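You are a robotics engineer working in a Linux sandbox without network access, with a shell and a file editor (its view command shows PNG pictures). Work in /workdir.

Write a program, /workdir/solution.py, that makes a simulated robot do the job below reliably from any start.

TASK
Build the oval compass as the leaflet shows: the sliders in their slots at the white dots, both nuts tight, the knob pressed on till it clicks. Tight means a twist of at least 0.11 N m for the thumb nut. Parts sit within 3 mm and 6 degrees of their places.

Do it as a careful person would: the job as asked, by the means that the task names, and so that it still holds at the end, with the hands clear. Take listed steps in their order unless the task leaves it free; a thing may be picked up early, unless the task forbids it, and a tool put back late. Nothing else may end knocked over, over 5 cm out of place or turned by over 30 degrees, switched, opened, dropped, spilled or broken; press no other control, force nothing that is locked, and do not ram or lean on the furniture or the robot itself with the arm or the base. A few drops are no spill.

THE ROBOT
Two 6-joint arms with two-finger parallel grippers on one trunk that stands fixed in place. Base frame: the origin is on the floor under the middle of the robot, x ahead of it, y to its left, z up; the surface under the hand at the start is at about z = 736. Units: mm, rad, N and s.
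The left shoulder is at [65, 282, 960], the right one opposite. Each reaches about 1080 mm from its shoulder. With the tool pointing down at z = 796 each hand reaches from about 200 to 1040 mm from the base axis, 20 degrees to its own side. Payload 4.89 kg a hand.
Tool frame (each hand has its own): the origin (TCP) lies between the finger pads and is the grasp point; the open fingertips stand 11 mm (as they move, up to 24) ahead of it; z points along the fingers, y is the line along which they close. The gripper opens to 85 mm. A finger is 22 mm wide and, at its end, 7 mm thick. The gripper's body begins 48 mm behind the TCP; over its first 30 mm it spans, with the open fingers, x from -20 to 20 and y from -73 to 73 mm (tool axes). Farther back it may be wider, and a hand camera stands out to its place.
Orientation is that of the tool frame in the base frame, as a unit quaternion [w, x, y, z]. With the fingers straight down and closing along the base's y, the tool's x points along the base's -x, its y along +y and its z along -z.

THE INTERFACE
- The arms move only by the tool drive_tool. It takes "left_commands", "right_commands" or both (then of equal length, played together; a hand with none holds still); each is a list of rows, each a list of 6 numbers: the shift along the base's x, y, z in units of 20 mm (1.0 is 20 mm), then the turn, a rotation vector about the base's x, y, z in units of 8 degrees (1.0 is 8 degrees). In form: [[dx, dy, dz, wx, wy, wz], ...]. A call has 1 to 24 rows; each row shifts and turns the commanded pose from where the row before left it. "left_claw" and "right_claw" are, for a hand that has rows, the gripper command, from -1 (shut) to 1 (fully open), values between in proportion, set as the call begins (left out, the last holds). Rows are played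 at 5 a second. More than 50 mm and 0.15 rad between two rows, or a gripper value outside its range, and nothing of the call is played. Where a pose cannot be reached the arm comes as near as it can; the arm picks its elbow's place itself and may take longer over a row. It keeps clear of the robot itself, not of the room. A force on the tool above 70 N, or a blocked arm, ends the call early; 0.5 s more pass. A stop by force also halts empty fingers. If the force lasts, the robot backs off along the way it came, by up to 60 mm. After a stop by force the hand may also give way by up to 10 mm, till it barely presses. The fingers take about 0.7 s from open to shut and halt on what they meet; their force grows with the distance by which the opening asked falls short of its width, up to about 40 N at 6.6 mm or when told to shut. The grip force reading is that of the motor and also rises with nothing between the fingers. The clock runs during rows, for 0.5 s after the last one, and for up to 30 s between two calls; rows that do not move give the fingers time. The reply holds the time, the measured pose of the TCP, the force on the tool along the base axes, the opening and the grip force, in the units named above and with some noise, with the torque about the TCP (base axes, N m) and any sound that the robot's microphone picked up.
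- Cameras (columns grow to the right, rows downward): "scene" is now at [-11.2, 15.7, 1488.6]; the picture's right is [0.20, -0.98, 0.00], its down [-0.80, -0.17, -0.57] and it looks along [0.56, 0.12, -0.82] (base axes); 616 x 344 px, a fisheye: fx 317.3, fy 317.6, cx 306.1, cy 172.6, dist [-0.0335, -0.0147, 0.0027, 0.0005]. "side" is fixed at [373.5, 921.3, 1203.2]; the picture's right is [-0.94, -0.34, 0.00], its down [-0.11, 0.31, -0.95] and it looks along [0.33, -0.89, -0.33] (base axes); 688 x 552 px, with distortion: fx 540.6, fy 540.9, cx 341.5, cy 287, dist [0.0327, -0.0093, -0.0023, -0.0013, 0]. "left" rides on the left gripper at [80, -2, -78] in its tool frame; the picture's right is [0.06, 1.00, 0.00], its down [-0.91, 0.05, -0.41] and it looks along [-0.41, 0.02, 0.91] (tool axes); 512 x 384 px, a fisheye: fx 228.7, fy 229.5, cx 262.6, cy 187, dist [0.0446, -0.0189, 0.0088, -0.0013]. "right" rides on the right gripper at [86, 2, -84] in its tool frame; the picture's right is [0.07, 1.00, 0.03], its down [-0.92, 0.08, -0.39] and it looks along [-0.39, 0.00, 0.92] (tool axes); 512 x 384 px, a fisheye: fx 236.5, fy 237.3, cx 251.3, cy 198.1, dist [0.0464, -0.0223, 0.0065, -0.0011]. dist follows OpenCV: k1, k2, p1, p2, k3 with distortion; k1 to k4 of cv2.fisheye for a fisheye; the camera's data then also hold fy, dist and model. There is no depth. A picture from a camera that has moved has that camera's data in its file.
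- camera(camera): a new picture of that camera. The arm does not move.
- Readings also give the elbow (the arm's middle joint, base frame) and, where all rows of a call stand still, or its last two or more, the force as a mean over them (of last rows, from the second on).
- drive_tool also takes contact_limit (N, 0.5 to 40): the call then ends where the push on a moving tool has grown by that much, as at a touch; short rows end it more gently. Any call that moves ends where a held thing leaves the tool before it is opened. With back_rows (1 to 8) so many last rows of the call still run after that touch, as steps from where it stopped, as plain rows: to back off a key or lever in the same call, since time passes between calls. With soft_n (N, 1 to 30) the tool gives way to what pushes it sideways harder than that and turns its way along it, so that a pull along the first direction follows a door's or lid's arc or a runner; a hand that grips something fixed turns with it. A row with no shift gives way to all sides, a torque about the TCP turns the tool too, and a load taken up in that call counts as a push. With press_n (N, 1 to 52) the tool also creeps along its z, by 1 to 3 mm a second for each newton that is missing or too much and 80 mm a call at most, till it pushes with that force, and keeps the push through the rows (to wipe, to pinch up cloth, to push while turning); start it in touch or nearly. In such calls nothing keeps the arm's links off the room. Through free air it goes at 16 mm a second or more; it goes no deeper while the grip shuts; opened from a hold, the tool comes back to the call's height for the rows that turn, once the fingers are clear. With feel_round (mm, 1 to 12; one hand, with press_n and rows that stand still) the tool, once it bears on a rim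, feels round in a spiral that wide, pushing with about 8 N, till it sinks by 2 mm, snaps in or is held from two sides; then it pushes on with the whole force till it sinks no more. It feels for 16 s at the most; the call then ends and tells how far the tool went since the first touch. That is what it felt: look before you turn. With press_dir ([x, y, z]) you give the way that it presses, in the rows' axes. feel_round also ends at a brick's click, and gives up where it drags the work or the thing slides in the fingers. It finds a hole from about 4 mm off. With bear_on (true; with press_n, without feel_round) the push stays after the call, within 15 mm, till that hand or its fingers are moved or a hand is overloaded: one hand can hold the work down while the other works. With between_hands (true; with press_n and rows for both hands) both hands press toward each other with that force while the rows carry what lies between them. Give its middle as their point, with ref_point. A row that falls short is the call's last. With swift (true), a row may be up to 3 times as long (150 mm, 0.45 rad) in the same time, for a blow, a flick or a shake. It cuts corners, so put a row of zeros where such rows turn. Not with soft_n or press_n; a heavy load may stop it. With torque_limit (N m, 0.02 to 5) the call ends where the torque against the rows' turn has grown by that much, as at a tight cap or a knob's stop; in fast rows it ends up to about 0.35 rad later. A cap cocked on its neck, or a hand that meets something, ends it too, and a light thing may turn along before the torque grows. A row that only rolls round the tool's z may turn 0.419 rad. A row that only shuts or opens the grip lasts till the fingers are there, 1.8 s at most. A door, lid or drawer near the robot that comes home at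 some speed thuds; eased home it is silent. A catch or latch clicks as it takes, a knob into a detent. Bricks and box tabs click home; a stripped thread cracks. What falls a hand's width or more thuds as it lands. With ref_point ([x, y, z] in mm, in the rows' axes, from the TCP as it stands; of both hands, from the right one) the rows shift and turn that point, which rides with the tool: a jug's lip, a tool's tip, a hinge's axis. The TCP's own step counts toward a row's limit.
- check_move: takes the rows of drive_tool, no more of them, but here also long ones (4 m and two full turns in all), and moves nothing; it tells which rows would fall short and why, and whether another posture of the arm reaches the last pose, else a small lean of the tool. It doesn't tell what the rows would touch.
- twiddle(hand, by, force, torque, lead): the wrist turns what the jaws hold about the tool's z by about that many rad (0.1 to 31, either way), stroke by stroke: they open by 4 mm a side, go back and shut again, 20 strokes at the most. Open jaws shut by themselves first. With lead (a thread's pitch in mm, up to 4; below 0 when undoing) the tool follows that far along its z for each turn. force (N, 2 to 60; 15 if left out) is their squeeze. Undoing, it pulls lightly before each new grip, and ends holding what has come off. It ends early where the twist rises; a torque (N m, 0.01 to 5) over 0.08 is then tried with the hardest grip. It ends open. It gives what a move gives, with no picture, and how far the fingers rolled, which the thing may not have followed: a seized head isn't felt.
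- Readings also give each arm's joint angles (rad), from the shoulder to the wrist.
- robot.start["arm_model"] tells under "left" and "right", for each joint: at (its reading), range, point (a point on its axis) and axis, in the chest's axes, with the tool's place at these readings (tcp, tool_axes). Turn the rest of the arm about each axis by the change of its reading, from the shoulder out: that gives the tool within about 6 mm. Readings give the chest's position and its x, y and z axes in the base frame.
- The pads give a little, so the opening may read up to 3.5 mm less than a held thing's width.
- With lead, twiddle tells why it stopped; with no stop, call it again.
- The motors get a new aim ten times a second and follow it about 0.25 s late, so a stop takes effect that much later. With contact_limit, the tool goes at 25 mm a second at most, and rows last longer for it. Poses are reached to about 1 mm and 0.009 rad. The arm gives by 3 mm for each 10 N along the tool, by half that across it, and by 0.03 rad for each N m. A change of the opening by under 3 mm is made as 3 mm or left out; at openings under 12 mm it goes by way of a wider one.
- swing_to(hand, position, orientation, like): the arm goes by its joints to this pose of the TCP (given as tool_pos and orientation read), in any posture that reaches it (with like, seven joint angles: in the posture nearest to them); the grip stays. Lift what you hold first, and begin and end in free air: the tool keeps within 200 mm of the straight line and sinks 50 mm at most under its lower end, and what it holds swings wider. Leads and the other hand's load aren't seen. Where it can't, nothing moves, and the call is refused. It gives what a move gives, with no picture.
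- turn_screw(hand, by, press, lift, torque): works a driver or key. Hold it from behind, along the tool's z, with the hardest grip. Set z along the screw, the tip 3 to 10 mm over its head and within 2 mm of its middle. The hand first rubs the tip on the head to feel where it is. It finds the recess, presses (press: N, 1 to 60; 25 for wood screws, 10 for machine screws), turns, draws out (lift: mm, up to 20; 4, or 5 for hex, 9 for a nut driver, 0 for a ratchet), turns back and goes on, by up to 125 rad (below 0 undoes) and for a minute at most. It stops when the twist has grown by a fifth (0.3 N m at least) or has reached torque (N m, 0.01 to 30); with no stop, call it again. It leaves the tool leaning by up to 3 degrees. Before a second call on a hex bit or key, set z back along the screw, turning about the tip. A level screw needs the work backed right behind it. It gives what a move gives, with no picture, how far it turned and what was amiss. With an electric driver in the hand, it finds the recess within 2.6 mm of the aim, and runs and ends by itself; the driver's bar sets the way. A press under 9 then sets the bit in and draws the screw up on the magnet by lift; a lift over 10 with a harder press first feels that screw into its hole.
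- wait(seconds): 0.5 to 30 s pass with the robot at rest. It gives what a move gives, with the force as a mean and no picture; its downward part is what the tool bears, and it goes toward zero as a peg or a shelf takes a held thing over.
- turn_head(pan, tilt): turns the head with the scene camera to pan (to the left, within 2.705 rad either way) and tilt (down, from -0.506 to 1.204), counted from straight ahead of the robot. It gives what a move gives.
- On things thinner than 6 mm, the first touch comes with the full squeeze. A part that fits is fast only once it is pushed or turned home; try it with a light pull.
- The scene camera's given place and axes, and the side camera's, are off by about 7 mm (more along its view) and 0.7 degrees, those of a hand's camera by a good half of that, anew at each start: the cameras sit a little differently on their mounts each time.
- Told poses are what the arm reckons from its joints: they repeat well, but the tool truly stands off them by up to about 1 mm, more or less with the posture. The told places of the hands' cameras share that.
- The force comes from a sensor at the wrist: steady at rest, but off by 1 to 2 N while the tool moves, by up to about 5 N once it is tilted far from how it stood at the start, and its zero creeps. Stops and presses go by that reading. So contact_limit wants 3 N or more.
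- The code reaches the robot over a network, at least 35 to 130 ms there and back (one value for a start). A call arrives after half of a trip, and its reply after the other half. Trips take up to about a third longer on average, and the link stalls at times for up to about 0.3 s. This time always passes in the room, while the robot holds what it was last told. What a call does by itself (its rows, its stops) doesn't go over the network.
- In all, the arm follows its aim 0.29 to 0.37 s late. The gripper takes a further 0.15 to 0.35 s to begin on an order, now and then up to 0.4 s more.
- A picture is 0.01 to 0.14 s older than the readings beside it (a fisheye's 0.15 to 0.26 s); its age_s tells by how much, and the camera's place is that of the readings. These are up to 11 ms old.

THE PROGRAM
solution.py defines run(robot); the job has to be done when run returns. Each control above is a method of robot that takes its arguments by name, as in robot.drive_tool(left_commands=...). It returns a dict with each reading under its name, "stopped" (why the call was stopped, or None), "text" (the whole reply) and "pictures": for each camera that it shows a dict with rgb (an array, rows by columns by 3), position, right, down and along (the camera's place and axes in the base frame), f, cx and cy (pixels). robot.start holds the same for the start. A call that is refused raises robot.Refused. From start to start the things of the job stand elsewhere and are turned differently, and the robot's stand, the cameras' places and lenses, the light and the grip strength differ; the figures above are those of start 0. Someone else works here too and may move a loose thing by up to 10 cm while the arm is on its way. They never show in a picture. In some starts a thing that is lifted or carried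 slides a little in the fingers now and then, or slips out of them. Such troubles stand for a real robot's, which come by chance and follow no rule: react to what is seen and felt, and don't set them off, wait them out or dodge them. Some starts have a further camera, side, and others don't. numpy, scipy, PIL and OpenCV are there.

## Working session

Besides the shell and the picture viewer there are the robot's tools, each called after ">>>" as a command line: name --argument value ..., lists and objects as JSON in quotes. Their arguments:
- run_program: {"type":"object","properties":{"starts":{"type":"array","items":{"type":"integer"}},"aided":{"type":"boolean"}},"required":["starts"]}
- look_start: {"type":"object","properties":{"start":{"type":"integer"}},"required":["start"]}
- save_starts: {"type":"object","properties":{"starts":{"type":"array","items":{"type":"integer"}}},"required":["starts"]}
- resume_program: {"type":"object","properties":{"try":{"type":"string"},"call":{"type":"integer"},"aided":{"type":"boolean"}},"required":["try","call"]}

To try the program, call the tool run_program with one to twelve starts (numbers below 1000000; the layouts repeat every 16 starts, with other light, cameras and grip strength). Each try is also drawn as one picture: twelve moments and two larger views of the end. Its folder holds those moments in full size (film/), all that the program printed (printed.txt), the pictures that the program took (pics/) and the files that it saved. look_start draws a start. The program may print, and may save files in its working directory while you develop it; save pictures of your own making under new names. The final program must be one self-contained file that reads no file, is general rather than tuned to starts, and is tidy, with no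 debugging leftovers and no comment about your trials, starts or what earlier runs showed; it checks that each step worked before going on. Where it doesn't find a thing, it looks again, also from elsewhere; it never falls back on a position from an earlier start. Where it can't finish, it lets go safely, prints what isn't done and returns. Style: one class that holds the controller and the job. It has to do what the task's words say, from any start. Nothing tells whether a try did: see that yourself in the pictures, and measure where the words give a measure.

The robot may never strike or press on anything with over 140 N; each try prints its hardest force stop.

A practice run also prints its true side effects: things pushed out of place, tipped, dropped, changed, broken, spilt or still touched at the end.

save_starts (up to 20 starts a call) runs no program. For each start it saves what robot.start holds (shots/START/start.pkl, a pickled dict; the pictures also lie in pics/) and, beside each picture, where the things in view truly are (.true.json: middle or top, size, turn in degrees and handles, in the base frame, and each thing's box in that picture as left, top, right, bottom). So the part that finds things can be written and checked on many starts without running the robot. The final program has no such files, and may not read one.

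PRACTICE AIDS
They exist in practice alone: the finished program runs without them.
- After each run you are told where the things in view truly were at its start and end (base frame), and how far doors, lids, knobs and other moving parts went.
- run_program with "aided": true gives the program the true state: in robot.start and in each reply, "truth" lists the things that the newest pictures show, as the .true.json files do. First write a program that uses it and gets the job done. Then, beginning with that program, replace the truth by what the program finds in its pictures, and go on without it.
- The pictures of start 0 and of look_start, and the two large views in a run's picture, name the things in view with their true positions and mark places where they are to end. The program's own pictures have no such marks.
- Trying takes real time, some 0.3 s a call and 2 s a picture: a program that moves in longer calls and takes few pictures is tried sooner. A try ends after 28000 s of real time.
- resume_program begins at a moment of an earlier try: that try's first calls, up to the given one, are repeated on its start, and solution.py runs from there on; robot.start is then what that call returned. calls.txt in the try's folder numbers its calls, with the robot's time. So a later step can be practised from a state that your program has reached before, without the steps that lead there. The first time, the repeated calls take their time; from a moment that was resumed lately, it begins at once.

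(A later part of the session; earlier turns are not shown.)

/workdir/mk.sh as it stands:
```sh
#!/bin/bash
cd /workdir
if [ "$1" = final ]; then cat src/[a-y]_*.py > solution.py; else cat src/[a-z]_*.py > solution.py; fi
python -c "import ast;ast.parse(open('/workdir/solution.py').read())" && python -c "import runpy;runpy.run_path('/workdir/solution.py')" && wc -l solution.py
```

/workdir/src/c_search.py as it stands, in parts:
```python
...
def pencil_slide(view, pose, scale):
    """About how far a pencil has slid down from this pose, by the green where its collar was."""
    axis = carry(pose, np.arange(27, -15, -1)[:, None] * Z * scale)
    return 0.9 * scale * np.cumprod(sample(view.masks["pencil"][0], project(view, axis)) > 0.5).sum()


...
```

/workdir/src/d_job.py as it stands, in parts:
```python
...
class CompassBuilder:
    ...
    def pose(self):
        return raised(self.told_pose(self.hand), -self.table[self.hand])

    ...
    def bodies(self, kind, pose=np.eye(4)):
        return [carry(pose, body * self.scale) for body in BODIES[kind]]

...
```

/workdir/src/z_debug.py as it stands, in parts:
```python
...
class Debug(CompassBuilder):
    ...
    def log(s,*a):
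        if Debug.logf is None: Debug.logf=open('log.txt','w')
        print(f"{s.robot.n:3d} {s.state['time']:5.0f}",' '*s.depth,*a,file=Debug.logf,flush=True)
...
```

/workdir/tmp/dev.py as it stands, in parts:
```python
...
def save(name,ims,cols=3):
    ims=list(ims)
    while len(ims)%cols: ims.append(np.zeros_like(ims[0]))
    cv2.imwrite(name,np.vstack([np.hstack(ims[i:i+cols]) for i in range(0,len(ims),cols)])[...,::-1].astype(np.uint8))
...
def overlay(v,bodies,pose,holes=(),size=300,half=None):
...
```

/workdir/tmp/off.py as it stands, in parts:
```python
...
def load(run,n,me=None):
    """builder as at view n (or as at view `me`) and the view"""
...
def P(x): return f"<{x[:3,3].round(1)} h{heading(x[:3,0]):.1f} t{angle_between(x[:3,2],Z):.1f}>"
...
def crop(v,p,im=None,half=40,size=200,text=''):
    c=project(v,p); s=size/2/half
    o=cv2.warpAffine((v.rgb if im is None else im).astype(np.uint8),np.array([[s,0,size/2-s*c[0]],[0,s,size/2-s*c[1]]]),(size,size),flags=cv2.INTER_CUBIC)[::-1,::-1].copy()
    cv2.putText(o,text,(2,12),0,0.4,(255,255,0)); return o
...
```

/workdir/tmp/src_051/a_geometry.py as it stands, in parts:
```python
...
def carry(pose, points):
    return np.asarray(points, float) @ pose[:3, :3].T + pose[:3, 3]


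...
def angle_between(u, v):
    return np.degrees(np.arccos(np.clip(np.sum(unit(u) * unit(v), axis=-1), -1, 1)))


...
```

```bash
cd /workdir && sed -n 790,1080p src/d_job.py; cat src/z_debug.py
```

```text
    def insert(self, aim, depth):
        """Lowers the held part from `depth` over its seat, where the tool is at `aim`, and tells
        whether it went in. On a stud it feels for the hole; elsewhere a push would tip the disc."""
        on_stud = self.held.kind in ("arm", "nut", "knob")
        self.travel(raised(aim, depth + 20))
        if self.probe(raised(aim, depth + 4), 4.0) > 3:
            raise RuntimeError(f"something lies on the {self.held.kind}'s place")
        self.align(raised(aim, depth + 4))
        self.probe(raised(aim, -6 if on_stud else -0.5), 1.5)
        for search in ({}, {"feel_round": 4}) if on_stud else ():
            if 3.5 < (self.pose() - aim)[2, 3] < depth + 3:
                self.drive([STILL] * 4, press_n=8, **search)
                self.unload()
        return -4.5 < (self.pose() - aim)[2, 3] < 3.5

    def install(self, part, seat_of, viewpoint, depth):
        """Fetches the part, measures both it and the compass anew and lowers it into its seat,
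        which `seat_of` gives by the newest measures."""
        self.fetch(part, seat_of())
        twist = self.best_twist(seat_of())
        for tries in range(3):
            self.see_held(self.inspect(viewpoint, seat_of() @ twist @ self.grip.tool))
            aside = shift(self.chance.uniform(-0.6, 0.6, 2) * tries, 0)
            self.clicked = False
            if self.insert(aside @ seat_of() @ twist @ self.grip.tool, depth * self.scale):
                return
        raise RuntimeError(f"the {part.kind} does not go into its place")

    def nudge(self, part, pose, tips, width):
        """Takes a built-in part with the fingertips at this place on it and slides it to a pose."""
        tools = resized(tips, self.scale) @ twists(180) @ DOWN @ shift(0, 0, -tip_length(width))
        tool = tools[np.abs(roll_of(self.hand, pose @ tools)).argmin()]
        start = shift(part.pose[:2, 3], pose[2, 3]) @ resized(level(part.pose), 0)
        grip = SimpleNamespace(pose=start, tool=tool, width=width * self.scale, gap=width + 10)
        self.grasp(part, grip)
        self.probe(pose @ inv(start) @ self.pose())
        self.let_go()
        part.pose = pose

    # ------------------------------------------------------------ the leaflet's steps

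    def lay_out_disc(self):
        """Brings the disc to where both hands can work on it, and calibrates their cameras there."""
        if not self.movable():
            self.survey()
        if self.arm.pose is None:
            self.find(self.arm)
        waiting = list(HANDS)
        for _ in range(16):
            self.work_place = self.best_work_place()
            hindrances = [part for part in self.movable() if self.hinders(part)]
            if hindrances:
                self.set_aside(hindrances[0])
            elif not np.allclose(self.work_place, self.disc.pose):
                self.move_disc()
            elif waiting:
                self.calibrate(waiting.pop(waiting.index(self.hand) if self.hand in waiting else 0))
            else:
                return
        raise RuntimeError("the disc does not come to lie where it can be built on")

    def move_disc(self):
        """Carries the disc low over the table to the work place and turns it there, as far as one
        grip can take it, and lays it flat before letting go."""
        expected = carry(self.disc.pose, DOTS)
        grip = self.find(self.disc)
        if length(carry(self.disc.pose, DOTS) - expected).max() > 8:
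            return
        start, shares = self.disc.pose, np.linspace(0, 1, 13)[1:]
        shove, yaw = (self.work_place - start)[:3, 3], heading((inv(start) @ self.work_place)[:3, 0])
        poses = ([shift(share * shove) @ start for share in shares]
                 + [shift(shove) @ start @ turn(Z, share * yaw) for share in shares if abs(yaw) > 5])
        self.pick(self.disc, grip)
        tools = (raised(pose @ grip.tool, LIFT) for pose in poses)
        tools = itertools.takewhile(lambda tool: in_reach(self.hand, tool, 0), tools)
        self.move(*tools, step=5, contact_limit=8)
        self.probe(raised(self.pose(), -LIFT - 3), 1.5)
        self.drive([STILL] * 6, press_n=20)
        self.unload()
        self.let_go(grip.gap - grip.width)
        self.chart(self.inspect(np.eye(4)))

    def fit_slider(self, index):
        slider, seat = self.sliders[index], SLIDER_SEATS[index]
        run_in = SLOT_ENTRY - length(seat[:2, 3])
        if not slider.seated:
            self.install(slider, lambda: self.on(self.disc, seat @ shift(run_in, 0, 0)),
                         shift(10, -10, DISC_TOP), DISC_TOP - SLOT_FLOOR)
            self.held, slider.seated = None, True
            self.drive([STILL] * 2, gap=STUD_WIDTH + 14)
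            self.close_on(slider, STUD_WIDTH)
            self.probe(shift(-run_in * self.scale * self.on(self.disc, seat)[:3, 0]) @ self.pose(), 3.0)
            self.let_go()
        for tries in range(4):
            views = (self.check(seat @ shift(x, 0, 0)) for x in (-12, 15))
            if (not any(self.see_slider(view, slider, seat) for view in views)
                    or self.astray(slider, seat) > (run_in - 5) * self.scale and tries > 0):
                slider.seated = False
                raise RuntimeError("the slider is not in its slot")
            if self.astray(slider, seat) < 0.8 + 0.2 * tries:
                return
            self.nudge(slider, self.on(self.disc, seat), shift(0, 0, 12) @ turn(Z, 90), STUD_WIDTH)
        raise RuntimeError("the slider does not stay at its dots")

    def fit_arm(self):
        def seat():
            near, far = (self.on(slider, shift(0, 0, NECK_TOP))[:3, 3] for slider in self.sliders)
            return (shift((near + far) / 2) @ turn(Z, heading(far - near))
                    @ shift(-np.mean(STUD_HOLES) * self.scale, 0, 0))

        if not self.arm.seated:
            if self.retrying:
                self.set_aside(self.arm)
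                self.fit_slider(0)
                self.fit_slider(1)
            self.install(self.arm, seat, shift(10, -15, DISC_TOP), STUD_TOP - NECK_TOP)
            self.arm.seated = True
            self.let_go()
        self.true_up()

    def true_up(self):
        """Checks that the sliders stand at their dots, and swings the arm till they do. The pencil,
        once it is in, shows their error enlarged."""
        marks = [*zip(self.sliders, SLIDER_SEATS), (self.pencil, ARM_SEAT @ shift(PENCIL_HOLE, 0, 0))]
        for tries in range(5):
            self.check(ARM_SEAT @ shift(-10, 0, ARM_TOP))
            if all(self.astray(part, seat) < 1.6 + 0.25 * tries for part, seat in marks if part.seated):
                return
            height, width = (15, KNOB_WIDTH) if self.knob.seated else (9, STUD_WIDTH)
            riders = [(part, inv(self.arm.pose) @ part.pose) for part in self.parts[4:] if part.seated]
            self.nudge(self.arm, self.on(self.disc, ARM_SEAT), shift(PIN, 0, height), width)
            for part, mount in riders:
                part.pose = self.arm.pose @ mount
        raise RuntimeError("the sliders do not stay at their dots")

    def fit_nut(self, index):
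        nut, place = self.nuts[index], shift(STUD_HOLES[index], 0, ARM_TOP + THREAD_LENGTH)
        if not nut.seated:
            self.install(nut, lambda: self.on(self.arm, place), ARM_SEAT @ place,
                         STUD_TOP - NECK_TOP - ARM_TOP - THREAD_LENGTH)
            self.held, nut.seated, nut.turns = None, True, 0.0
            self.count_turns(nut, 0.0)
        elif not nut.fast:
            self.confirm(nut, place)
            self.travel(raised(self.round_nut(nut, 0.0), 22), NUT_WIDTH * self.scale + 10)
            if self.probe(self.round_nut(nut, 0.0)) > 3:
                raise RuntimeError("the fingers met something on their way to the nut")
        if not nut.fast:
            self.run_down(nut)
            self.let_go(8)
        self.true_up()

    def count_turns(self, nut, angle):
        """Follows the nut along its thread as it is turned by this angle."""
        nut.turns += angle / (2 * np.pi)
        left = np.clip(THREAD_LENGTH - nut.turns * THREAD_PITCH, 0, THREAD_LENGTH)
        nut.pose = shift(nut.pose[:2, 3], (ARM_SEAT[2, 3] + ARM_TOP + left) * self.scale)

    def round_nut(self, nut, roll):
        """The tool's pose with the fingers round the nut's head."""
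        return self.upright(nut.pose[:3, 3] + (5.5 + tip_length(NUT_WIDTH)) * Z, roll)

    def take_nut(self, nut, roll):
        """Opens round the nut, rolls the wrist to this angle and centres it on the nut."""
        self.unload()
        rows = rolling(roll - roll_of(self.hand, self.pose()))
        self.drive([STILL] + rows, gap=NUT_WIDTH * self.scale + 8)
        self.align(self.round_nut(nut, roll))

    def stroke(self, nut, angle, twist):
        """Turns the nut by an angle, or till it resists with this twist; tells whether it did. A
        push on it keeps the disc from turning along."""
        width = NUT_WIDTH * self.scale
        self.take_nut(nut, -angle / 2)
        stopped = self.drive([STILL] + rolling(angle), gap=width - 3.5, press_n=8, torque_limit=twist)
        if self.reading("finger_gap") < width - 2.5:
            raise RuntimeError("the jaws did not close on the nut")
        self.count_turns(nut, roll_of(self.hand, self.pose()) + angle / 2)
        return bool(stopped)

    def tighten(self, nut):
        """Turns on in small steps; tells whether the twist at the wrist got high enough."""
        self.take_nut(nut, -1.0)
        self.drive([STILL] * 5, gap=0, press_n=15)
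        slack = self.reading("moment")[2]
        for _ in range(20):
            self.drive(rolling(0.035))
            if self.reading("moment")[2] - max(slack, 0) > TIGHT_TWIST:
                self.unload()
                return True
        return False

    def run_down(self, nut):
        """Screws the nut tight. One that binds before it is down is screwed back for a new start."""
        if not any(self.stroke(nut, STROKE, 0.1) and self.tighten(nut) for _ in range(12)):
            raise RuntimeError("the nut does not get tight")
        if nut.turns * THREAD_PITCH < 0.5 * THREAD_LENGTH:
            for _ in range(int(nut.turns * 2 * np.pi / STROKE) + 1):
                self.stroke(nut, -STROKE, 0.5)
            nut.turns = max(nut.turns, 0.0)
            raise RuntimeError("the nut binds before it is down")
        nut.fast = True

    def fit_knob(self):
        place = shift(PIN, 0, ARM_TOP)
        if not self.knob.seated:
            self.install(self.knob, lambda: self.on(self.arm, place), ARM_SEAT @ place,
                         PIN_TOP - ARM_TOP)
            self.knob.seated = True
            self.let_go()
            self.knob.pose = self.on(self.arm, place)
        for _ in range(3):
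            if not self.knob.fast:
                self.confirm(self.knob, place)
                self.press_knob()
        self.true_up()

    def press_knob(self):
        """Presses on the knob with shut fingers, harder each time, till it clicks."""
        top = self.upright(self.on(self.knob, shift(0, 0, KNOB_TOP))[:3, 3] + tip_length(0) * Z)
        self.travel(raised(top, 14), gap=0)
        self.align(raised(top, 8))
        if not 0.5 < self.probe(raised(top, -5), 1.5) < 10:
            raise RuntimeError("the knob is not on its pin")
        for force in (20, 30, 40, 52):
            if not self.clicked:
                self.drive([STILL] * 6, press_n=force)
        self.unload()
        self.rise(25)
        self.knob.fast = self.clicked

    def fit_pencil(self):
        place = shift(PENCIL_HOLE, 0, ARM_TOP - COLLAR_FOOT)
        if not self.pencil.seated:
            self.install(self.pencil, lambda: self.on(self.arm, place),
                         ARM_SEAT @ shift(40, 0, ARM_TOP), COLLAR_FOOT)
            self.pencil.seated = True
            self.let_go()
            self.pencil.pose = self.on(self.arm, place)
        self.confirm(self.pencil, shift(PENCIL_HOLE - 15, 0, ARM_TOP))
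        self.true_up()

    # ------------------------------------------------------------ the job

    def recover(self):
        """Leaves the hand empty and clear of the work. From high up, where its own length or the
        other arm may have stopped it, it goes back over the middle of the table."""
        height = self.pose()[2, 3]
        if height > 150:
            self.move(self.upright(MID_TABLE + max(height, 230) * Z))
        if self.held and self.held is not self.disc:
            self.put_down()
        elif height <= 150:
            self.let_go()

    def attempt(self, name, step, *arguments):
        """Tries a step till it works, with a new look round now and then; tells whether it did."""
        for tries in range(TRIES + 1):
            self.retrying = tries > 0
            try:
                if self.retrying:
                    self.recover()
                if tries % 5 == 4 and step != self.park:
                    self.survey()
                if tries < TRIES:
                    step(*arguments)
                    return True
            except (RuntimeError, self.robot.Refused) as trouble:
                print(f"{name}: {trouble}")
        return False

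    def build(self):
        steps = [("disc", self.lay_out_disc), ("first slider", self.fit_slider, 0),
                 ("second slider", self.fit_slider, 1), ("arm", self.fit_arm),
                 ("first nut", self.fit_nut, 0), ("second nut", self.fit_nut, 1),
                 ("knob", self.fit_knob), ("pencil", self.fit_pencil)]
        self.attempt("making room", self.park)
        self.hand = HANDS[1]
        while steps and self.attempt(*steps[0]):
            del steps[0]
        self.attempt("hands clear", self.park)
        undone = [step[0] for step in steps] or ["the knob's click"] * (not self.knob.fast)
        print("Not done: " + ", ".join(undone) if undone else "The compass is built.")


def run(robot):
    CompassBuilder(robot).build()


CHAOS=()
OVER=85
import pickle, time, traceback, gzip
np.set_printoptions(suppress=True)
NAMES={'disc':'slotted disc','slider':'stud slider','arm':'drawing arm','nut':'thumb nut','knob':'guide knob','pencil':'collared pencil'}
def fmt(x):
    if isinstance(x,SimpleNamespace):
        if hasattr(x,'kind'): return x.kind
        if hasattr(x,'rest'): return f"grip(lean {180-angle_between(x.tool[:3,2],Z):.0f} cost {x.cost:.1f} direct {getattr(x,'direct',None)} at {carry(x.tool,24*Z).round(1)})"
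        if hasattr(x,'score'): return f"sight({x.score:.2f} {x.place.round()})"
        if hasattr(x,'rgb'): return f"v{x.n}"
        return 'ns'
    if isinstance(x,np.ndarray):
        if x.shape==(4,4): return f"<{x[:3,3].round(1)} h{heading(x[:3,0]):.1f} t{angle_between(x[:3,2],Z):.1f}>"
        return str(x.round(1)) if x.size<8 else 'arr'
    if isinstance(x,(tuple,list)): return '('+', '.join(map(fmt,x))+')' if len(x)<7 else f'[{len(x)}]'
    if isinstance(x,float): return f'{x:.2f}'
    return 'fn' if callable(x) else str(x)
def errs(s): return fmt([float(s.astray(p,q)) for p,q in [*zip(s.sliders,SLIDER_SEATS),(s.pencil,ARM_SEAT@shift(PENCIL_HOLE,0,0))] if p.seated])+f' disc h{heading(s.disc.pose[:3,0]):.1f}'
class Spy:
    def __init__(s,r): s.r=r; s.start=r.start; s.Refused=r.Refused; s.n=0; s.truth=[]
    def __getattr__(s,k):
        def f(**kw):
            out=getattr(s.r,k)(**kw); s.n+=1
            if k=='camera': s.truth=out.get('truth') or []; s.pic=out['pictures'][kw['camera']]
            return out
        return f
class Debug(CompassBuilder):
    depth=0; nv=0; logf=None
    def log(s,*a):
        if Debug.logf is None: Debug.logf=open('log.txt','w')
        print(f"{s.robot.n:3d} {s.state['time']:5.0f}",' '*s.depth,*a,file=Debug.logf,flush=True)
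    def versus(s,part):
        if part.pose is None: return f'{part.kind} None'
        c=np.vstack(s.bodies(part.kind)); lo=c.min(0)*(1,1,0); m=carry(part.pose,(lo+c.max(0))/2)+s.table[s.hand]*Z
        ts=[t for t in s.robot.truth if t['name']==NAMES[part.kind]]
        if not ts: return f'{part.kind} {fmt(part.pose)}'
        t=min(ts,key=lambda t:length(m-t['centre']))
        return f"{part.kind} {fmt(part.pose)} ERR {(m-t['centre']).round(1)} true yaw {t['yaw']} tilt {t['tilt']}"
    def snap(s):
        v=super().snap(); v.n=Debug.nv; Debug.nv+=1
        pic=dict(s.robot.pic); pic['rgb']=cv2.imencode('.png',np.asarray(pic['rgb'],np.uint8))[1]
        pickle.dump(dict(pic=pic,hand=s.hand,state={k:x for k,x in s.state.items() if k!='pictures'},truth=s.robot.truth,call=s.robot.n,
            me={k:(x.astype(np.uint16) if k=='heights' else x) for k,x in vars(s).items() if k not in('robot','state','depth')}),gzip.open(f'v{v.n:03d}.pkl','wb',1))
        s.log(f'snap v{v.n}',s.hand,fmt(s.pose())); return v
    def drive(s,rows,gap=None,**k):
        try:
            if CHAOS and s.held and s.held.kind in CHAOS and not k and len(rows)>5:
                if not hasattr(Debug,'rng'): Debug.rng=np.random.default_rng(int(abs(s.robot.start['pictures']['left']['f'])*1000)); Debug.done=[]
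                xy=s.held.pose[:2,3]+20*np.cumsum(np.array(rows)[:,:2],0)
                ok=[j for j in range(1,len(rows)-3) if length(xy[j]-s.disc.pose[:2,3])<OVER and length(xy[j]-xy[0])>3]
                if ok and not any(p is s.held for p in Debug.done) and Debug.rng.random()<0.5:
                    Debug.done.append(s.held); i=int(Debug.rng.choice(ok)); print('CHAOS',s.held.kind,s.robot.n)
                    super().drive(rows[:i]); super().drive(rows[i:i+4],s.reading('finger_gap')+5); super().drive([STILL]*2,0); rows=rows[i+4:]+[STILL]
            return super().drive(rows,gap,**k)
        finally:
            if k or s.state['stopped'] or s.state.get('heard') or gap==0: s.log('drive',len(rows),gap and round(gap,1),k,fmt(s.pose()),'F',s.reading('ft_force'),'M',s.reading('moment')[2],'gap',s.reading('finger_gap'),(s.state['stopped'] or '')[:70],s.state.get('heard') or '')
def spy(name,after=None):
    def f(s,*a,**k):
        s.depth+=1
        try: out=getattr(CompassBuilder,name)(s,*a,**k)
        except RuntimeError as e:
            s.depth-=1; s.log(name,fmt(a),'RAISED',e); raise
        s.depth-=1; s.log(name,fmt(a),'->',fmt(out),after(s,*a) if after else ''); return out
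    setattr(Debug,name,f)
for n in 'choose_grip probe insert put_down nudge tighten true_up lay_out_disc fit_slider fit_arm fit_nut fit_knob fit_pencil sight_part recover grasp best_work_place set_aside move_disc confirm stroke free_spot shove'.split(): spy(n)
spy('fit'); spy('align',lambda s,p:f'off {s.off_by(p):.2f}')
spy('measure',lambda s,p,*a:s.versus(p)); spy('see_disc',lambda s,v:s.versus(s.disc))
spy('see_slider',lambda s,v,p,*a:s.versus(p)+errs(s)); spy('see_arm',lambda s,v:s.versus(s.arm)+errs(s))
spy('see_held',lambda s,*v:s.versus(s.held))
spy('calibrate',lambda s,h:f"{s.mount[h][:3,3].round(2)} {(cv2.Rodrigues(s.mount[h][:3,:3])[0].ravel()*100).round(2)} table {s.table[h]:.2f} k {s.scale:.4f} ")
spy('survey',lambda s:'\n      '+'\n      '.join(s.versus(p) for p in s.parts))
def run(robot):
    t=time.time(); b=Debug(Spy(robot))
    try: b.build()
    except Exception: b.log(traceback.format_exc()); print('CRASH',traceback.format_exc()[-300:])
    finally: print('views',Debug.nv,'real',round(time.time()-t),'cpu',round(time.process_time()))
```

```bash
cd /workdir && cat tmp/off.py tmp/ed.py tmp/lg tmp/mkres.sh; cat tmp/t2.py; ls runs | tail -30
```

```text
exec(open('/workdir/tmp/dev.py').read())
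import gzip
np.set_printoptions(suppress=True,linewidth=200)
def raw(run,n):
    d=pickle.load(gzip.open(glob.glob(f'/workdir/runs/{run}/v{n:03d}.pkl')[0]))
    d['pic']['rgb']=cv2.imdecode(d['pic']['rgb'],1); return d
def load(run,n,me=None):
    """builder as at view n (or as at view `me`) and the view"""
    d=raw(run,n); m=d['me'] if me is None else raw(run,me)['me']
    b=CompassBuilder.__new__(CompassBuilder); vars(b).update(m); b.heights=b.heights.astype(np.float32)
    if 'dots_used' in m:
        b.calibrated={h for h,n in m['dots_used'].items() if n}; b.work_place=b.disc.pose; b.retrying=b.clicked=False
        for p in b.parts: p.fast=getattr(p,'tight',False)
    b.state=d['state']; b.hand=d['hand']
    b.robot=SimpleNamespace(camera=lambda camera:{'pictures':{camera:d['pic']}})
    v=b.snap(); v.truth=d['truth']; v.call=d['call']; return b,v
def P(x): return f"<{x[:3,3].round(1)} h{heading(x[:3,0]):.1f} t{angle_between(x[:3,2],Z):.1f}>"
def classes(v):
    im=np.zeros(v.rgb.shape,np.uint8);im[v.clear]=110
    im[v.table]=PAL['table']; im[v.teal]=PAL['teal']; im[v.masks['pencil'][0]&v.clear]=PAL['green']
    for k,c in(('nut','dark'),('slider','light'),('arm','warm')): im[v.masks[k][0]&v.clear]=PAL[c]
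    return im
NAMES={'disc':'slotted disc','slider':'stud slider','arm':'drawing arm','nut':'thumb nut','knob':'guide knob','pencil':'collared pencil'}
def nviews(run): return len(glob.glob(f'/workdir/runs/{run}/v*.pkl'))
def crop(v,p,im=None,half=40,size=200,text=''):
    c=project(v,p); s=size/2/half
    o=cv2.warpAffine((v.rgb if im is None else im).astype(np.uint8),np.array([[s,0,size/2-s*c[0]],[0,s,size/2-s*c[1]]]),(size,size),flags=cv2.INTER_CUBIC)[::-1,::-1].copy()
    cv2.putText(o,text,(2,12),0,0.4,(255,255,0)); return o
def true(b,v,kind): return [(np.array(t['centre'])-b.table[v.hand]*Z,t) for t in v.truth if t['name']==NAMES[kind]]
def edit(name,*pairs):
    p='/workdir/src/'+name; s=open(p).read()
    for a,b in zip(pairs[::2],pairs[1::2]):
        assert s.count(a)==1,(s.count(a),a)
        s=s.replace(a,b)
    open(p,'w').write(s)
def redef(name,fn,text):
    import re
    p='/workdir/src/'+name; s=open(p).read()
    m=re.search(r'^( *)def '+fn+r'\(',s,re.M); ind=m.group(1)
    e=re.compile(r'\n(\n+) {0,%d}\S'%len(ind)).search(s,m.end())
    end=e.start()+1 if e else len(s.rstrip('\n'))+1
    s=s[:m.start()]+text.strip('\n')+'\n'+s[end:] if text else s[:m.start()]+s[end:].lstrip('\n')
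    open(p,'w').write(s)
#!/bin/bash
# lg run from to [exclude-regex] [width]
awk -v a=$2 -v b=$3 '$1+0>=a && $1+0<=b' /workdir/runs/$1/log.txt | grep -Ev "^ *[0-9]+ +[0-9]+ +(${4:-fit |snap|sight_part|align})" | sed -E 's/ +/ /g; s/stopped in row [0-9]+ \([a-z ]+\): //; s/the force on the tool changed by.*/TOUCH/; s/None \{.contact_limit.: 4\}/c4/; s/\[ /[/g; s/ \]/]/g' | cut -c1-${5:-170}
#!/bin/bash
# mkres.sh run:view ...  < body (python using b); picks the state whose tool pose matches
cd /workdir; ./mk.sh >/dev/null
cat >> solution.py <<EOT

def run(robot):
    global CHAOS
    CHAOS=()
    ds=[pickle.load(gzip.open('/workdir/runs/%s/v%03d.pkl'%(x.split(':')[0],int(x.split(':')[1])))) for x in "$*".split()]
    d=min(ds,key=lambda d:sum(length(np.subtract(d['state'][h+'_tool_pos'],robot.start[h+'_tool_pos'])) for h in HANDS))
    b=Debug.__new__(Debug); vars(b).update(d['me'])
    b.heights=b.heights.astype(np.float32); b.robot=Spy(robot); b.state=robot.start
    def S(t=''): print(t,fmt(b.pose()),b.reading('ft_force'),b.reading('moment'),b.reading('finger_gap'),(b.state['stopped'] or '')[:200],b.state.get('heard') or '')
EOT
sed 's/^/    /' >> solution.py
exec(open('/workdir/tmp/off.py').read())
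import re,sys
def fits(b,v):
    part=b.held; pivot=b.pose()@shift(0,0,20); near, far = (4, 2, 2), (12, 9, 6, 4, 2, 2); out=[]
    for slid,reaches in ((0,near),(0,far),(9,far),(18,far),(27,far)):
        p,m=b.fit([v],part.kind,raised(part.pose,-slid),(1,1,8,0,6,0.5),pivot=pivot,reaches=reaches)
        out.append(f"{(part.pose-p)[2,3]:5.1f}:{m:.2f}")
    zs=np.arange(40,-12,-2)
    g=sample(v.masks['pencil'][0],project(v,carry(part.pose,zs[:,None]*Z*b.scale)))
    return ' '.join(out)+'  '+''.join('#' if x>0.5 else '.' for x in g)
b0,_=load('051_start351',90)
for n in range(5):
    b,v=load('052_start351',n); b.held=b.pencil; b.grip=b0.grip; b.pencil.pose=b.pose()@inv(b.grip.tool)
    print('052',n,fits(b,v))
for f in sorted(glob.glob('runs/04[237]*/log.txt')+glob.glob('runs/051*/log.txt')):
    run=f.split('/')[1]
    for n in re.findall(r'see_held \(v(\d+)\) -> None pencil',open(f).read())[:2]:
        b,v=load(run,int(n)); print(run,n,f"{angle_between(b.grip.tool[:3,2],-Z):3.0f}",fits(b,v))
051_start356
051_start357
051_start358
051_start361
052_start351
053_start329
053_start348
053_start349
053_start351
053_start352
053_start362
053_start363
053_start364
053_start365
053_start366
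053_start367
053_start368
054_start369
054_start370
054_start371
054_start372
054_start373
054_start374
054_start375
054_start376
054_start377
054_start378
054_start379
054_start380
055_start371
```

```bash
cd /workdir && cat runs/054_start371/printed.txt | head -30; grep -n "fit_knob" runs/054_start371/log.txt | head; cat runs/055_start371/printed.txt | head -30
```

```text
pencil: the pencil does not go into its place
pencil: the pencil is not in its place
pencil: the fingers met something on their way to the pencil
The compass is built.
views 91 real 985 cpu 40
357:356   796  fit_knob () -> None 
start <[817.4  10.7  85.1] h148.4 t179.8> [0.2, -0.1, 0.0] [0.0, 0.04, 0.0] 6.1  
{'name': 'collared pencil', 'centre': [815.0, 13.0, 798.0], 'size': [15.0, 15.0, 73.0], 'yaw': -151.0, 'tilt': 13, 'foot_top_z': [760.0, 836.0]} [ 3.2  0.6 35. ] nominal [ 0.4  0.1 22.3]
```

```bash
cd /workdir && L=$(grep "fit_knob" runs/054_start371/log.txt | head -1 | awk '{print $1}'); tmp/lg 054_start371 $L 2000 'fit |sight_part|align|see_disc|see_arm|drive' 150 | head -120
```

```text
356 796 snap v64 right <[789.8 -29. 105.] h148.1 t179.6>
356 796 true_up () -> None 
356 796 fit_knob () -> None 
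358 801 snap v65 right <[938.3 -163.7 200.1] h-177.2 t157.6>
360 804 snap v66 right <[976.4 -242.7 150.2] h-177.3 t167.9>
360 804 measure (pencil, (v65, v66), (sight(0.80 [916. -240. 66.]), sight(0.71 [915. -240. 66.]))) -> True pencil <[916.1 -239.3 14.] h-168.2 t0.0>
360 804 choose_grip (pencil, <[775.1 77. 1.2] h58.4 t0.0>, 6) -> (right, grip(lean 0 cost 0.0 direct True at [0. 0. 34.4])) 
362 812 probe (<[916.1 -239.3 72.4] h176.8 t180.0>, 3.00) -> 0.51 
363 814 grasp (pencil, grip(lean 0 cost 0.0 direct True at [0.3 0. 34.3])) -> None 
365 818 snap v67 right <[916.4 -238.8 133.9] h176.6 t179.8>
365 818 see_held (v67) -> None pencil <[916.1 -238.9 75.] h-3.4 t0.3>
368 826 snap v68 right <[817.7 10.7 85.1] h148.4 t179.8>
368 826 see_held (v68) -> None pencil <[816. 12. 14.7] h-31.6 t1.8>
370 832 probe (<[775. 77.2 95.6] h-151.7 t178.3>, 4.00) -> 0.54 
374 841 probe (<[775. 77.2 70.9] h-151.7 t178.3>, 1.50) -> 7.63 
374 841 insert (<[775. 77.2 71.4] h-151.7 t178.3>, 20.23) -> False 
376 845 snap v69 right <[818. 9.3 84.5] h148.3 t179.3>
376 845 see_held (v69) -> None pencil <[816.8 9.8 13.7] h-31.7 t0.7>
378 851 probe (<[773.5 77. 96.] h-150.7 t180.0>, 4.00) -> 0.48 
380 856 probe (<[773.5 77. 71.2] h-150.7 t180.0>, 1.50) -> 15.00 
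380 856 insert (<[773.5 77. 71.7] h-150.7 t180.0>, 20.23) -> False 
382 859 snap v70 right <[818.3 9.8 84.7] h149.3 t179.7>
382 859 see_held (v70) -> None pencil <[817.4 10.6 14.7] h-30.7 t0.8>
384 866 probe (<[774. 76.3 95.4] h-150.6 t179.5>, 4.00) -> 0.85 
387 872 probe (<[774. 76.3 70.7] h-150.6 t179.5>, 1.50) -> 14.44 
387 872 insert (<[774. 76.3 71.2] h-150.6 t179.5>, 20.23) -> False 
387 872 fit_pencil () RAISED the pencil does not go into its place
390 885 probe (<[916.4 -239.4 78.] h176.7 t179.5>) -> 26.61 
390 885 free_spot () -> <[705. -150. 0.] h-3.2 t0.0> 
394 900 probe (<[705.3 -150.2 64.] h176.7 t179.5>) -> 5.69 
396 904 put_down () -> None 
396 904 recover () -> None 
398 906 snap v71 right <[760.5 -57.9 163.7] h-168.4 t165.6>
400 909 snap v72 right <[712.4 -138.8 74.7] h-167.4 t179.8>
400 909 measure (pencil, (v71, v72), (sight(0.86 [638. -152. 5.]), sight(0.87 [638. -152. 5.]))) -> True pencil <[689.8 -151.1 10.3] h1.4 t95.5>
400 909 choose_grip (pencil, <[773.1 77.5 1.1] h59.4 t0.0>, 6) -> (left, grip(lean 60 cost 30.9 direct True at [-1.8 0. 43.4])) 
404 922 snap v73 left <[738.3 -124.8 118.2] h144.8 t165.7>
406 925 snap v74 left <[692. -193.9 74.9] h144.5 t179.7>
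406 925 measure (pencil, (v73, v74), (sight(0.79 [637. -153. 5.]), sight(0.83 [638. -152. 5.]))) -> True pencil <[690. -151.2 10.3] h1.5 t95.5>
406 925 choose_grip (pencil, <[773.1 77.5 1.1] h59.4 t0.0>, 36) -> (left, grip(lean 60 cost 30.9 direct True at [-1.8 0. 43.4])) 
408 931 probe (<[632.7 -152.7 27.5] h-178.5 t144.5>, 3.00) -> 0.38 
409 933 grasp (pencil, grip(lean 60 cost 30.9 direct True at [-2. 0. 43.2])) -> None 
411 936 snap v75 left <[633. -152.3 88.8] h-178.5 t144.4>
411 936 see_held (v75) -> None pencil <[690.5 -150.4 62.1] h3.8 t92.7>
414 944 snap v76 left <[799.7 0. 87.3] h131.0 t179.9>
414 944 see_held (v76) -> None pencil <[820.4 -23.5 6.1] h131.1 t57.1>
417 954 probe (<[798.8 121.2 95.3] h-120.4 t122.9>, 4.00) -> 0.28 
419 960 probe (<[798.8 121.2 70.5] h-120.4 t122.9>, 1.50) -> 0.68 
419 960 insert (<[798.8 121.2 71.] h-120.4 t122.9>, 20.23) -> True 
423 969 snap v77 left <[810.5 27.4 106.7] h174.6 t179.5>
425 972 snap v78 left <[824.6 39.2 107.2] h157.7 t179.7>
425 972 confirm (pencil, <[57.5 0. 6.] h0.0 t0.0>) RAISED the pencil is not in its place
425 972 fit_pencil () RAISED the pencil is not in its place
427 976 recover () -> None 
429 979 snap v79 left <[858.6 137. 165.5] h164.2 t166.0>
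431 982 snap v80 left <[849.3 62.7 76.4] h164.8 t179.5>
431 982 measure (pencil, (v79, v80), (sight(0.80 [783. 83. 5.]), sight(0.88 [784. 89. 5.]))) -> True pencil <[804.9 129.5 -0.5] h-125.7 t62.9>
431 982 choose_grip (pencil, <[772.7 77.2 0.6] h59.5 t0.0>, 6) -> (left, grip(lean 30 cost 18.7 direct True at [6.7 -0. 39.5])) 
433 990 probe (<[780.8 84.2 31.7] h-121.8 t147.0>, 3.00) -> 7.91 
433 990 grasp (pencil, grip(lean 30 cost 18.7 direct True at [6.7 -0. 39.5])) RAISED the fingers met something on their way to the pencil
433 990 fit_pencil () RAISED the fingers met something on their way to the pencil
435 994 recover () -> None 
437 998 snap v81 left <[868.2 149.9 135.8] h165.6 t165.5>
439 1001 snap v82 left <[847.9 66.7 74.9] h164.7 t179.8>
439 1001 measure (pencil, (v81, v82), (sight(0.83 [782. 87. 5.]), sight(0.89 [783. 93. 5.]))) -> True pencil <[807.4 134.9 2.2] h-131.6 t72.1>
439 1001 choose_grip (pencil, <[772.7 77.2 0.6] h59.5 t0.0>, 6) -> (right, grip(lean 38 cost 20.6 direct True at [7. -0. 42.1])) 
444 1016 snap v83 right <[785.2 176.6 149.] h-153.7 t160.3>
446 1019 snap v84 right <[847.2 109.7 88.1] h-154.2 t168.0>
446 1019 measure (pencil, (v83, v84), (sight(0.86 [791. 89. 5.]), sight(0.84 [785. 96. 5.]))) -> True pencil <[807.4 134.1 0.] h-141.5 t66.4>
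446 1019 choose_grip (pencil, <[772.7 77.2 0.6] h59.5 t0.0>, 36) -> (right, grip(lean 46 cost 31.5 direct True at [0.5 -0. 41.9])) 
448 1026 probe (<[781.7 94.8 38.8] h-116.1 t159.0>, 3.00) -> 1.14 
449 1028 grasp (pencil, grip(lean 46 cost 31.5 direct True at [-0.3 0. 41.7])) -> None 
451 1031 snap v85 right <[781.8 94.8 101.] h-116.2 t158.8>
451 1031 see_held (v85) -> None pencil <[807.5 133.6 25.3] h-105.0 t66.5>
453 1036 snap v86 right <[816.2 10.8 99.8] h148.1 t180.0>
453 1036 see_held (v86) -> None pencil <[832.8 5. 12.7] h148.1 t46.0>
455 1042 probe (<[792.4 32.8 98.2] h121.7 t134.0>, 4.00) -> 1.37 
459 1052 probe (<[792.4 32.8 73.4] h121.7 t134.0>, 1.50) -> 1.44 
459 1052 insert (<[792.4 32.8 73.9] h121.7 t134.0>, 20.23) -> True 
463 1059 snap v87 right <[786. -23. 104.8] h123.0 t179.7>
465 1062 snap v88 right <[812.1 12.1 105.4] h132.2 t179.9>
465 1062 confirm (pencil, <[57.5 0. 6.] h0.0 t0.0>) -> None 
467 1065 snap v89 right <[783.9 -38. 105.1] h138.9 t179.8>
469 1073 probe (<[743.6 31.3 54.6] h-118.0 t180.0>, 3.00) -> 0.54 
470 1074 grasp (arm, ns) -> None 
471 1076 probe (<[748.7 31.4 55.2] h-122.0 t179.9>) -> 0.55 
473 1080 nudge (arm, <[739.8 17.4 15.9] h57.9 t0.0>, <[17.5 0. 15.] h0.0 t0.0>, 18.00) -> None 
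475 1084 snap v90 right <[792.5 -24.8 104.9] h152.0 t179.8>
475 1084 true_up () -> None 
475 1084 fit_pencil () -> None 
```

```bash
cd /workdir && cat > tmp/t5.py <<'EOF'
exec(open('/workdir/tmp/off.py').read())
ims=[]
for run,n in (('054_start371',67),('054_start371',68),('054_start371',69),('054_start371',70)):
    b,v=load(run,n)
    ims.append(crop(v,carry(b.pose(),(0,0,20)),half=110,size=440,text=f'{run} {n}'))
import re
for run in ('054_start369','054_start370'):
    for n in re.findall(r'see_held \(v(\d+)\) -> None pencil',open(f'runs/{run}/log.txt').read())[:2]:
        b,v=load(run,int(n)); ims.append(crop(v,carry(b.pose(),(0,0,20)),half=110,size=440,text=f'{run} {n}'))
save('tmp/x.png',ims,4)
EOF
python tmp/t5.py
```

```text
(no output)
```

View /workdir/tmp/x.png

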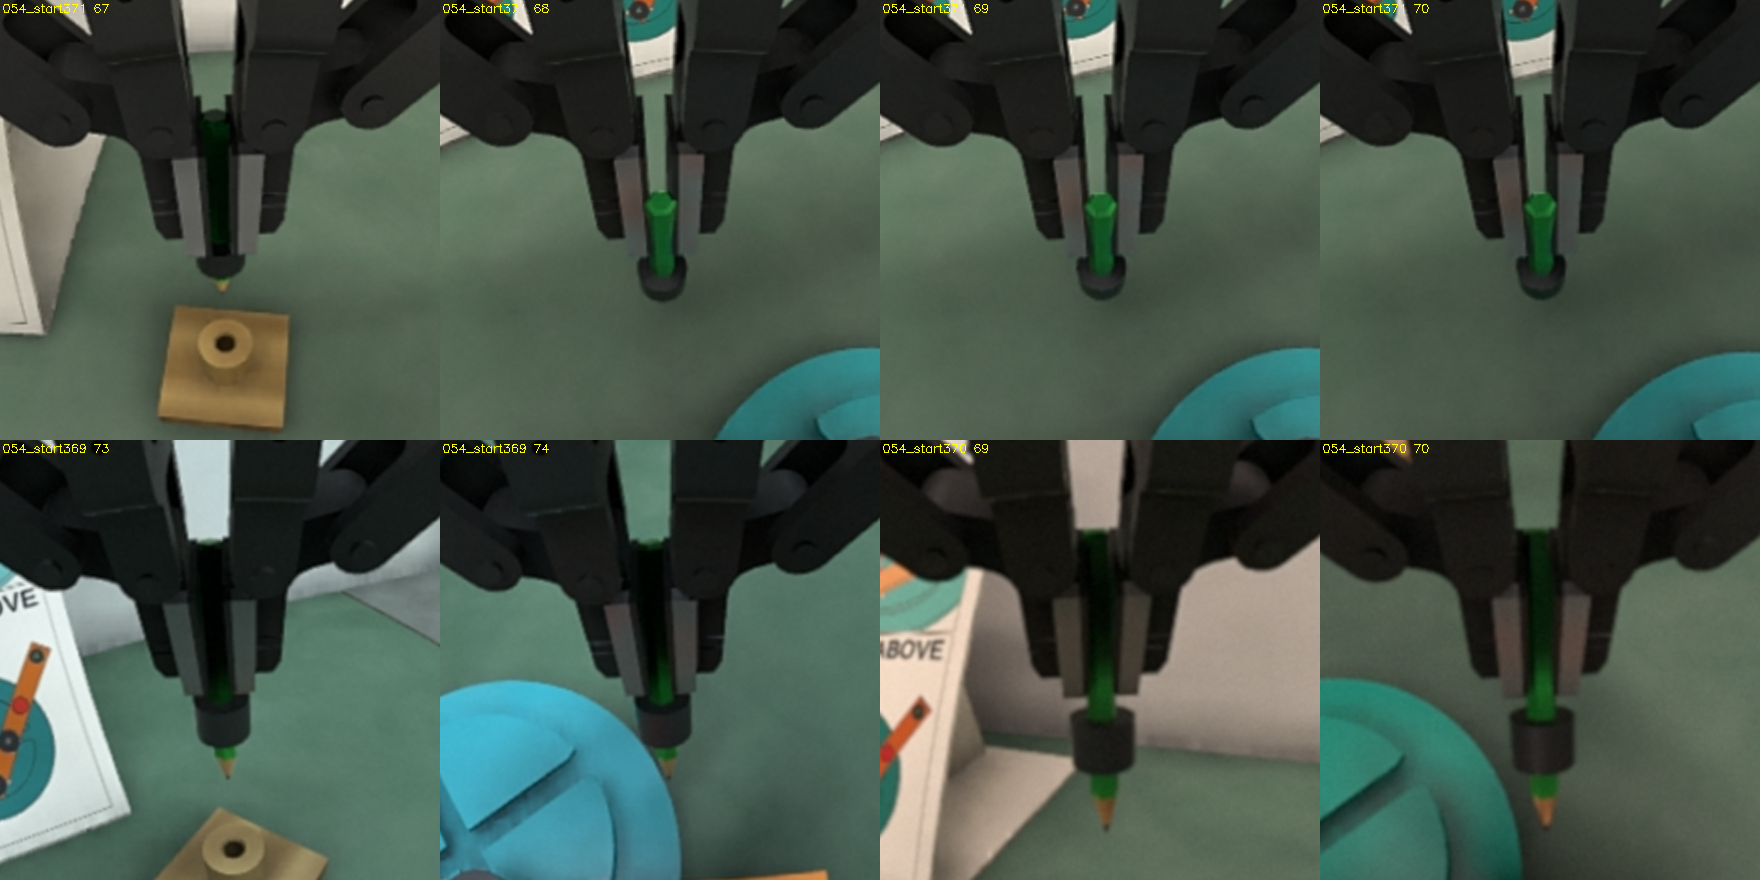

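```bash
cd /workdir && cat tmp/dev.py | head -60; cat > tmp/t5.py <<'EOF'
exec(open('/workdir/tmp/off.py').read())
ims=[]
for run,n in (('054_start371',75),('054_start371',76),('054_start371',85),('054_start371',86)):
    b,v=load(run,n)
    print(n,P(b.pencil.pose),pencil_slide(v,b.pencil.pose,b.scale), angle_between(v.pose[:3,3]-carry(b.pencil.pose,33*Z),b.pencil.pose[:3,2]))
    ims.append(overlay(v,b.bodies('pencil'),b.pencil.pose,size=440,half=110))
for run,n in (('054_start371',77),('054_start371',80),('054_start371',84),('054_start371',88)):
    b,v=load(run,n)
    ims.append(overlay(v,b.bodies('pencil'),b.pencil.pose,size=440,half=130))
save('tmp/x.png',ims,4)
EOF
python tmp/t5.py
```

```text
import sys,glob,pickle,json,os
src=''.join(open(f).read() for f in sorted(glob.glob('/workdir/src/[a-y]_*.py')))
exec(compile(src,'sol','exec'))
def q2T(p,q):
    T=shift(p);T[:3,:3]=Rotation.from_quat([q[1],q[2],q[3],q[0]]).as_matrix();return T
def save(name,ims,cols=3):
    ims=list(ims)
    while len(ims)%cols: ims.append(np.zeros_like(ims[0]))
    cv2.imwrite(name,np.vstack([np.hstack(ims[i:i+cols]) for i in range(0,len(ims),cols)])[...,::-1].astype(np.uint8))
PAL=dict(table=(40,70,40),light=(255,255,255),dark=(140,60,200),green=(0,255,0),teal=(0,200,220),warm=(255,130,0))
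def classes(v):
    im=np.zeros(v.rgb.shape,np.uint8);im[v.clear]=110
    for k,c in PAL.items(): im[v.masks[k]]=c
    return im
def overlay(v,bodies,pose,holes=(),size=300,half=None):
    placed=[carry(pose,b) for b in bodies]
    _,px,_,_=outline(v,placed,[carry(pose,h) for h in holes],1.0)
    c=(px.min(0)+px.max(0))/2; half=half or np.ptp(px,axis=0).max()/2+10; s=size/2/half
    M=np.array([[s,0,size/2-s*c[0]],[0,s,size/2-s*c[1]]])
    im=v.rgb.copy(); im[grow(v.clear,1)&~v.clear]=(0,0,255)
    im=cv2.warpAffine(im,M,(size,size),flags=cv2.INTER_CUBIC).clip(0,255).astype(np.uint8)
    for p in px*s+M[:,2]: cv2.circle(im,tuple(np.round(p).astype(int)),1,(255,0,255),-1)
    return im[::-1,::-1].copy()
75 <[ 690.2 -150.7   71.6] h2.5 t95.6> 6.069087934874259 22.595341459642626
76 <[820.4 -23.5  32.1] h131.1 t57.1> 26.01037686374682 22.441393456947544
85 <[807.5 133.6  61.7] h-105.0 t66.5> 36.41452760924555 6.4771434864323325
86 <[832.8   5.   12.7] h148.1 t46.0> 0.0 17.96931147758565
```

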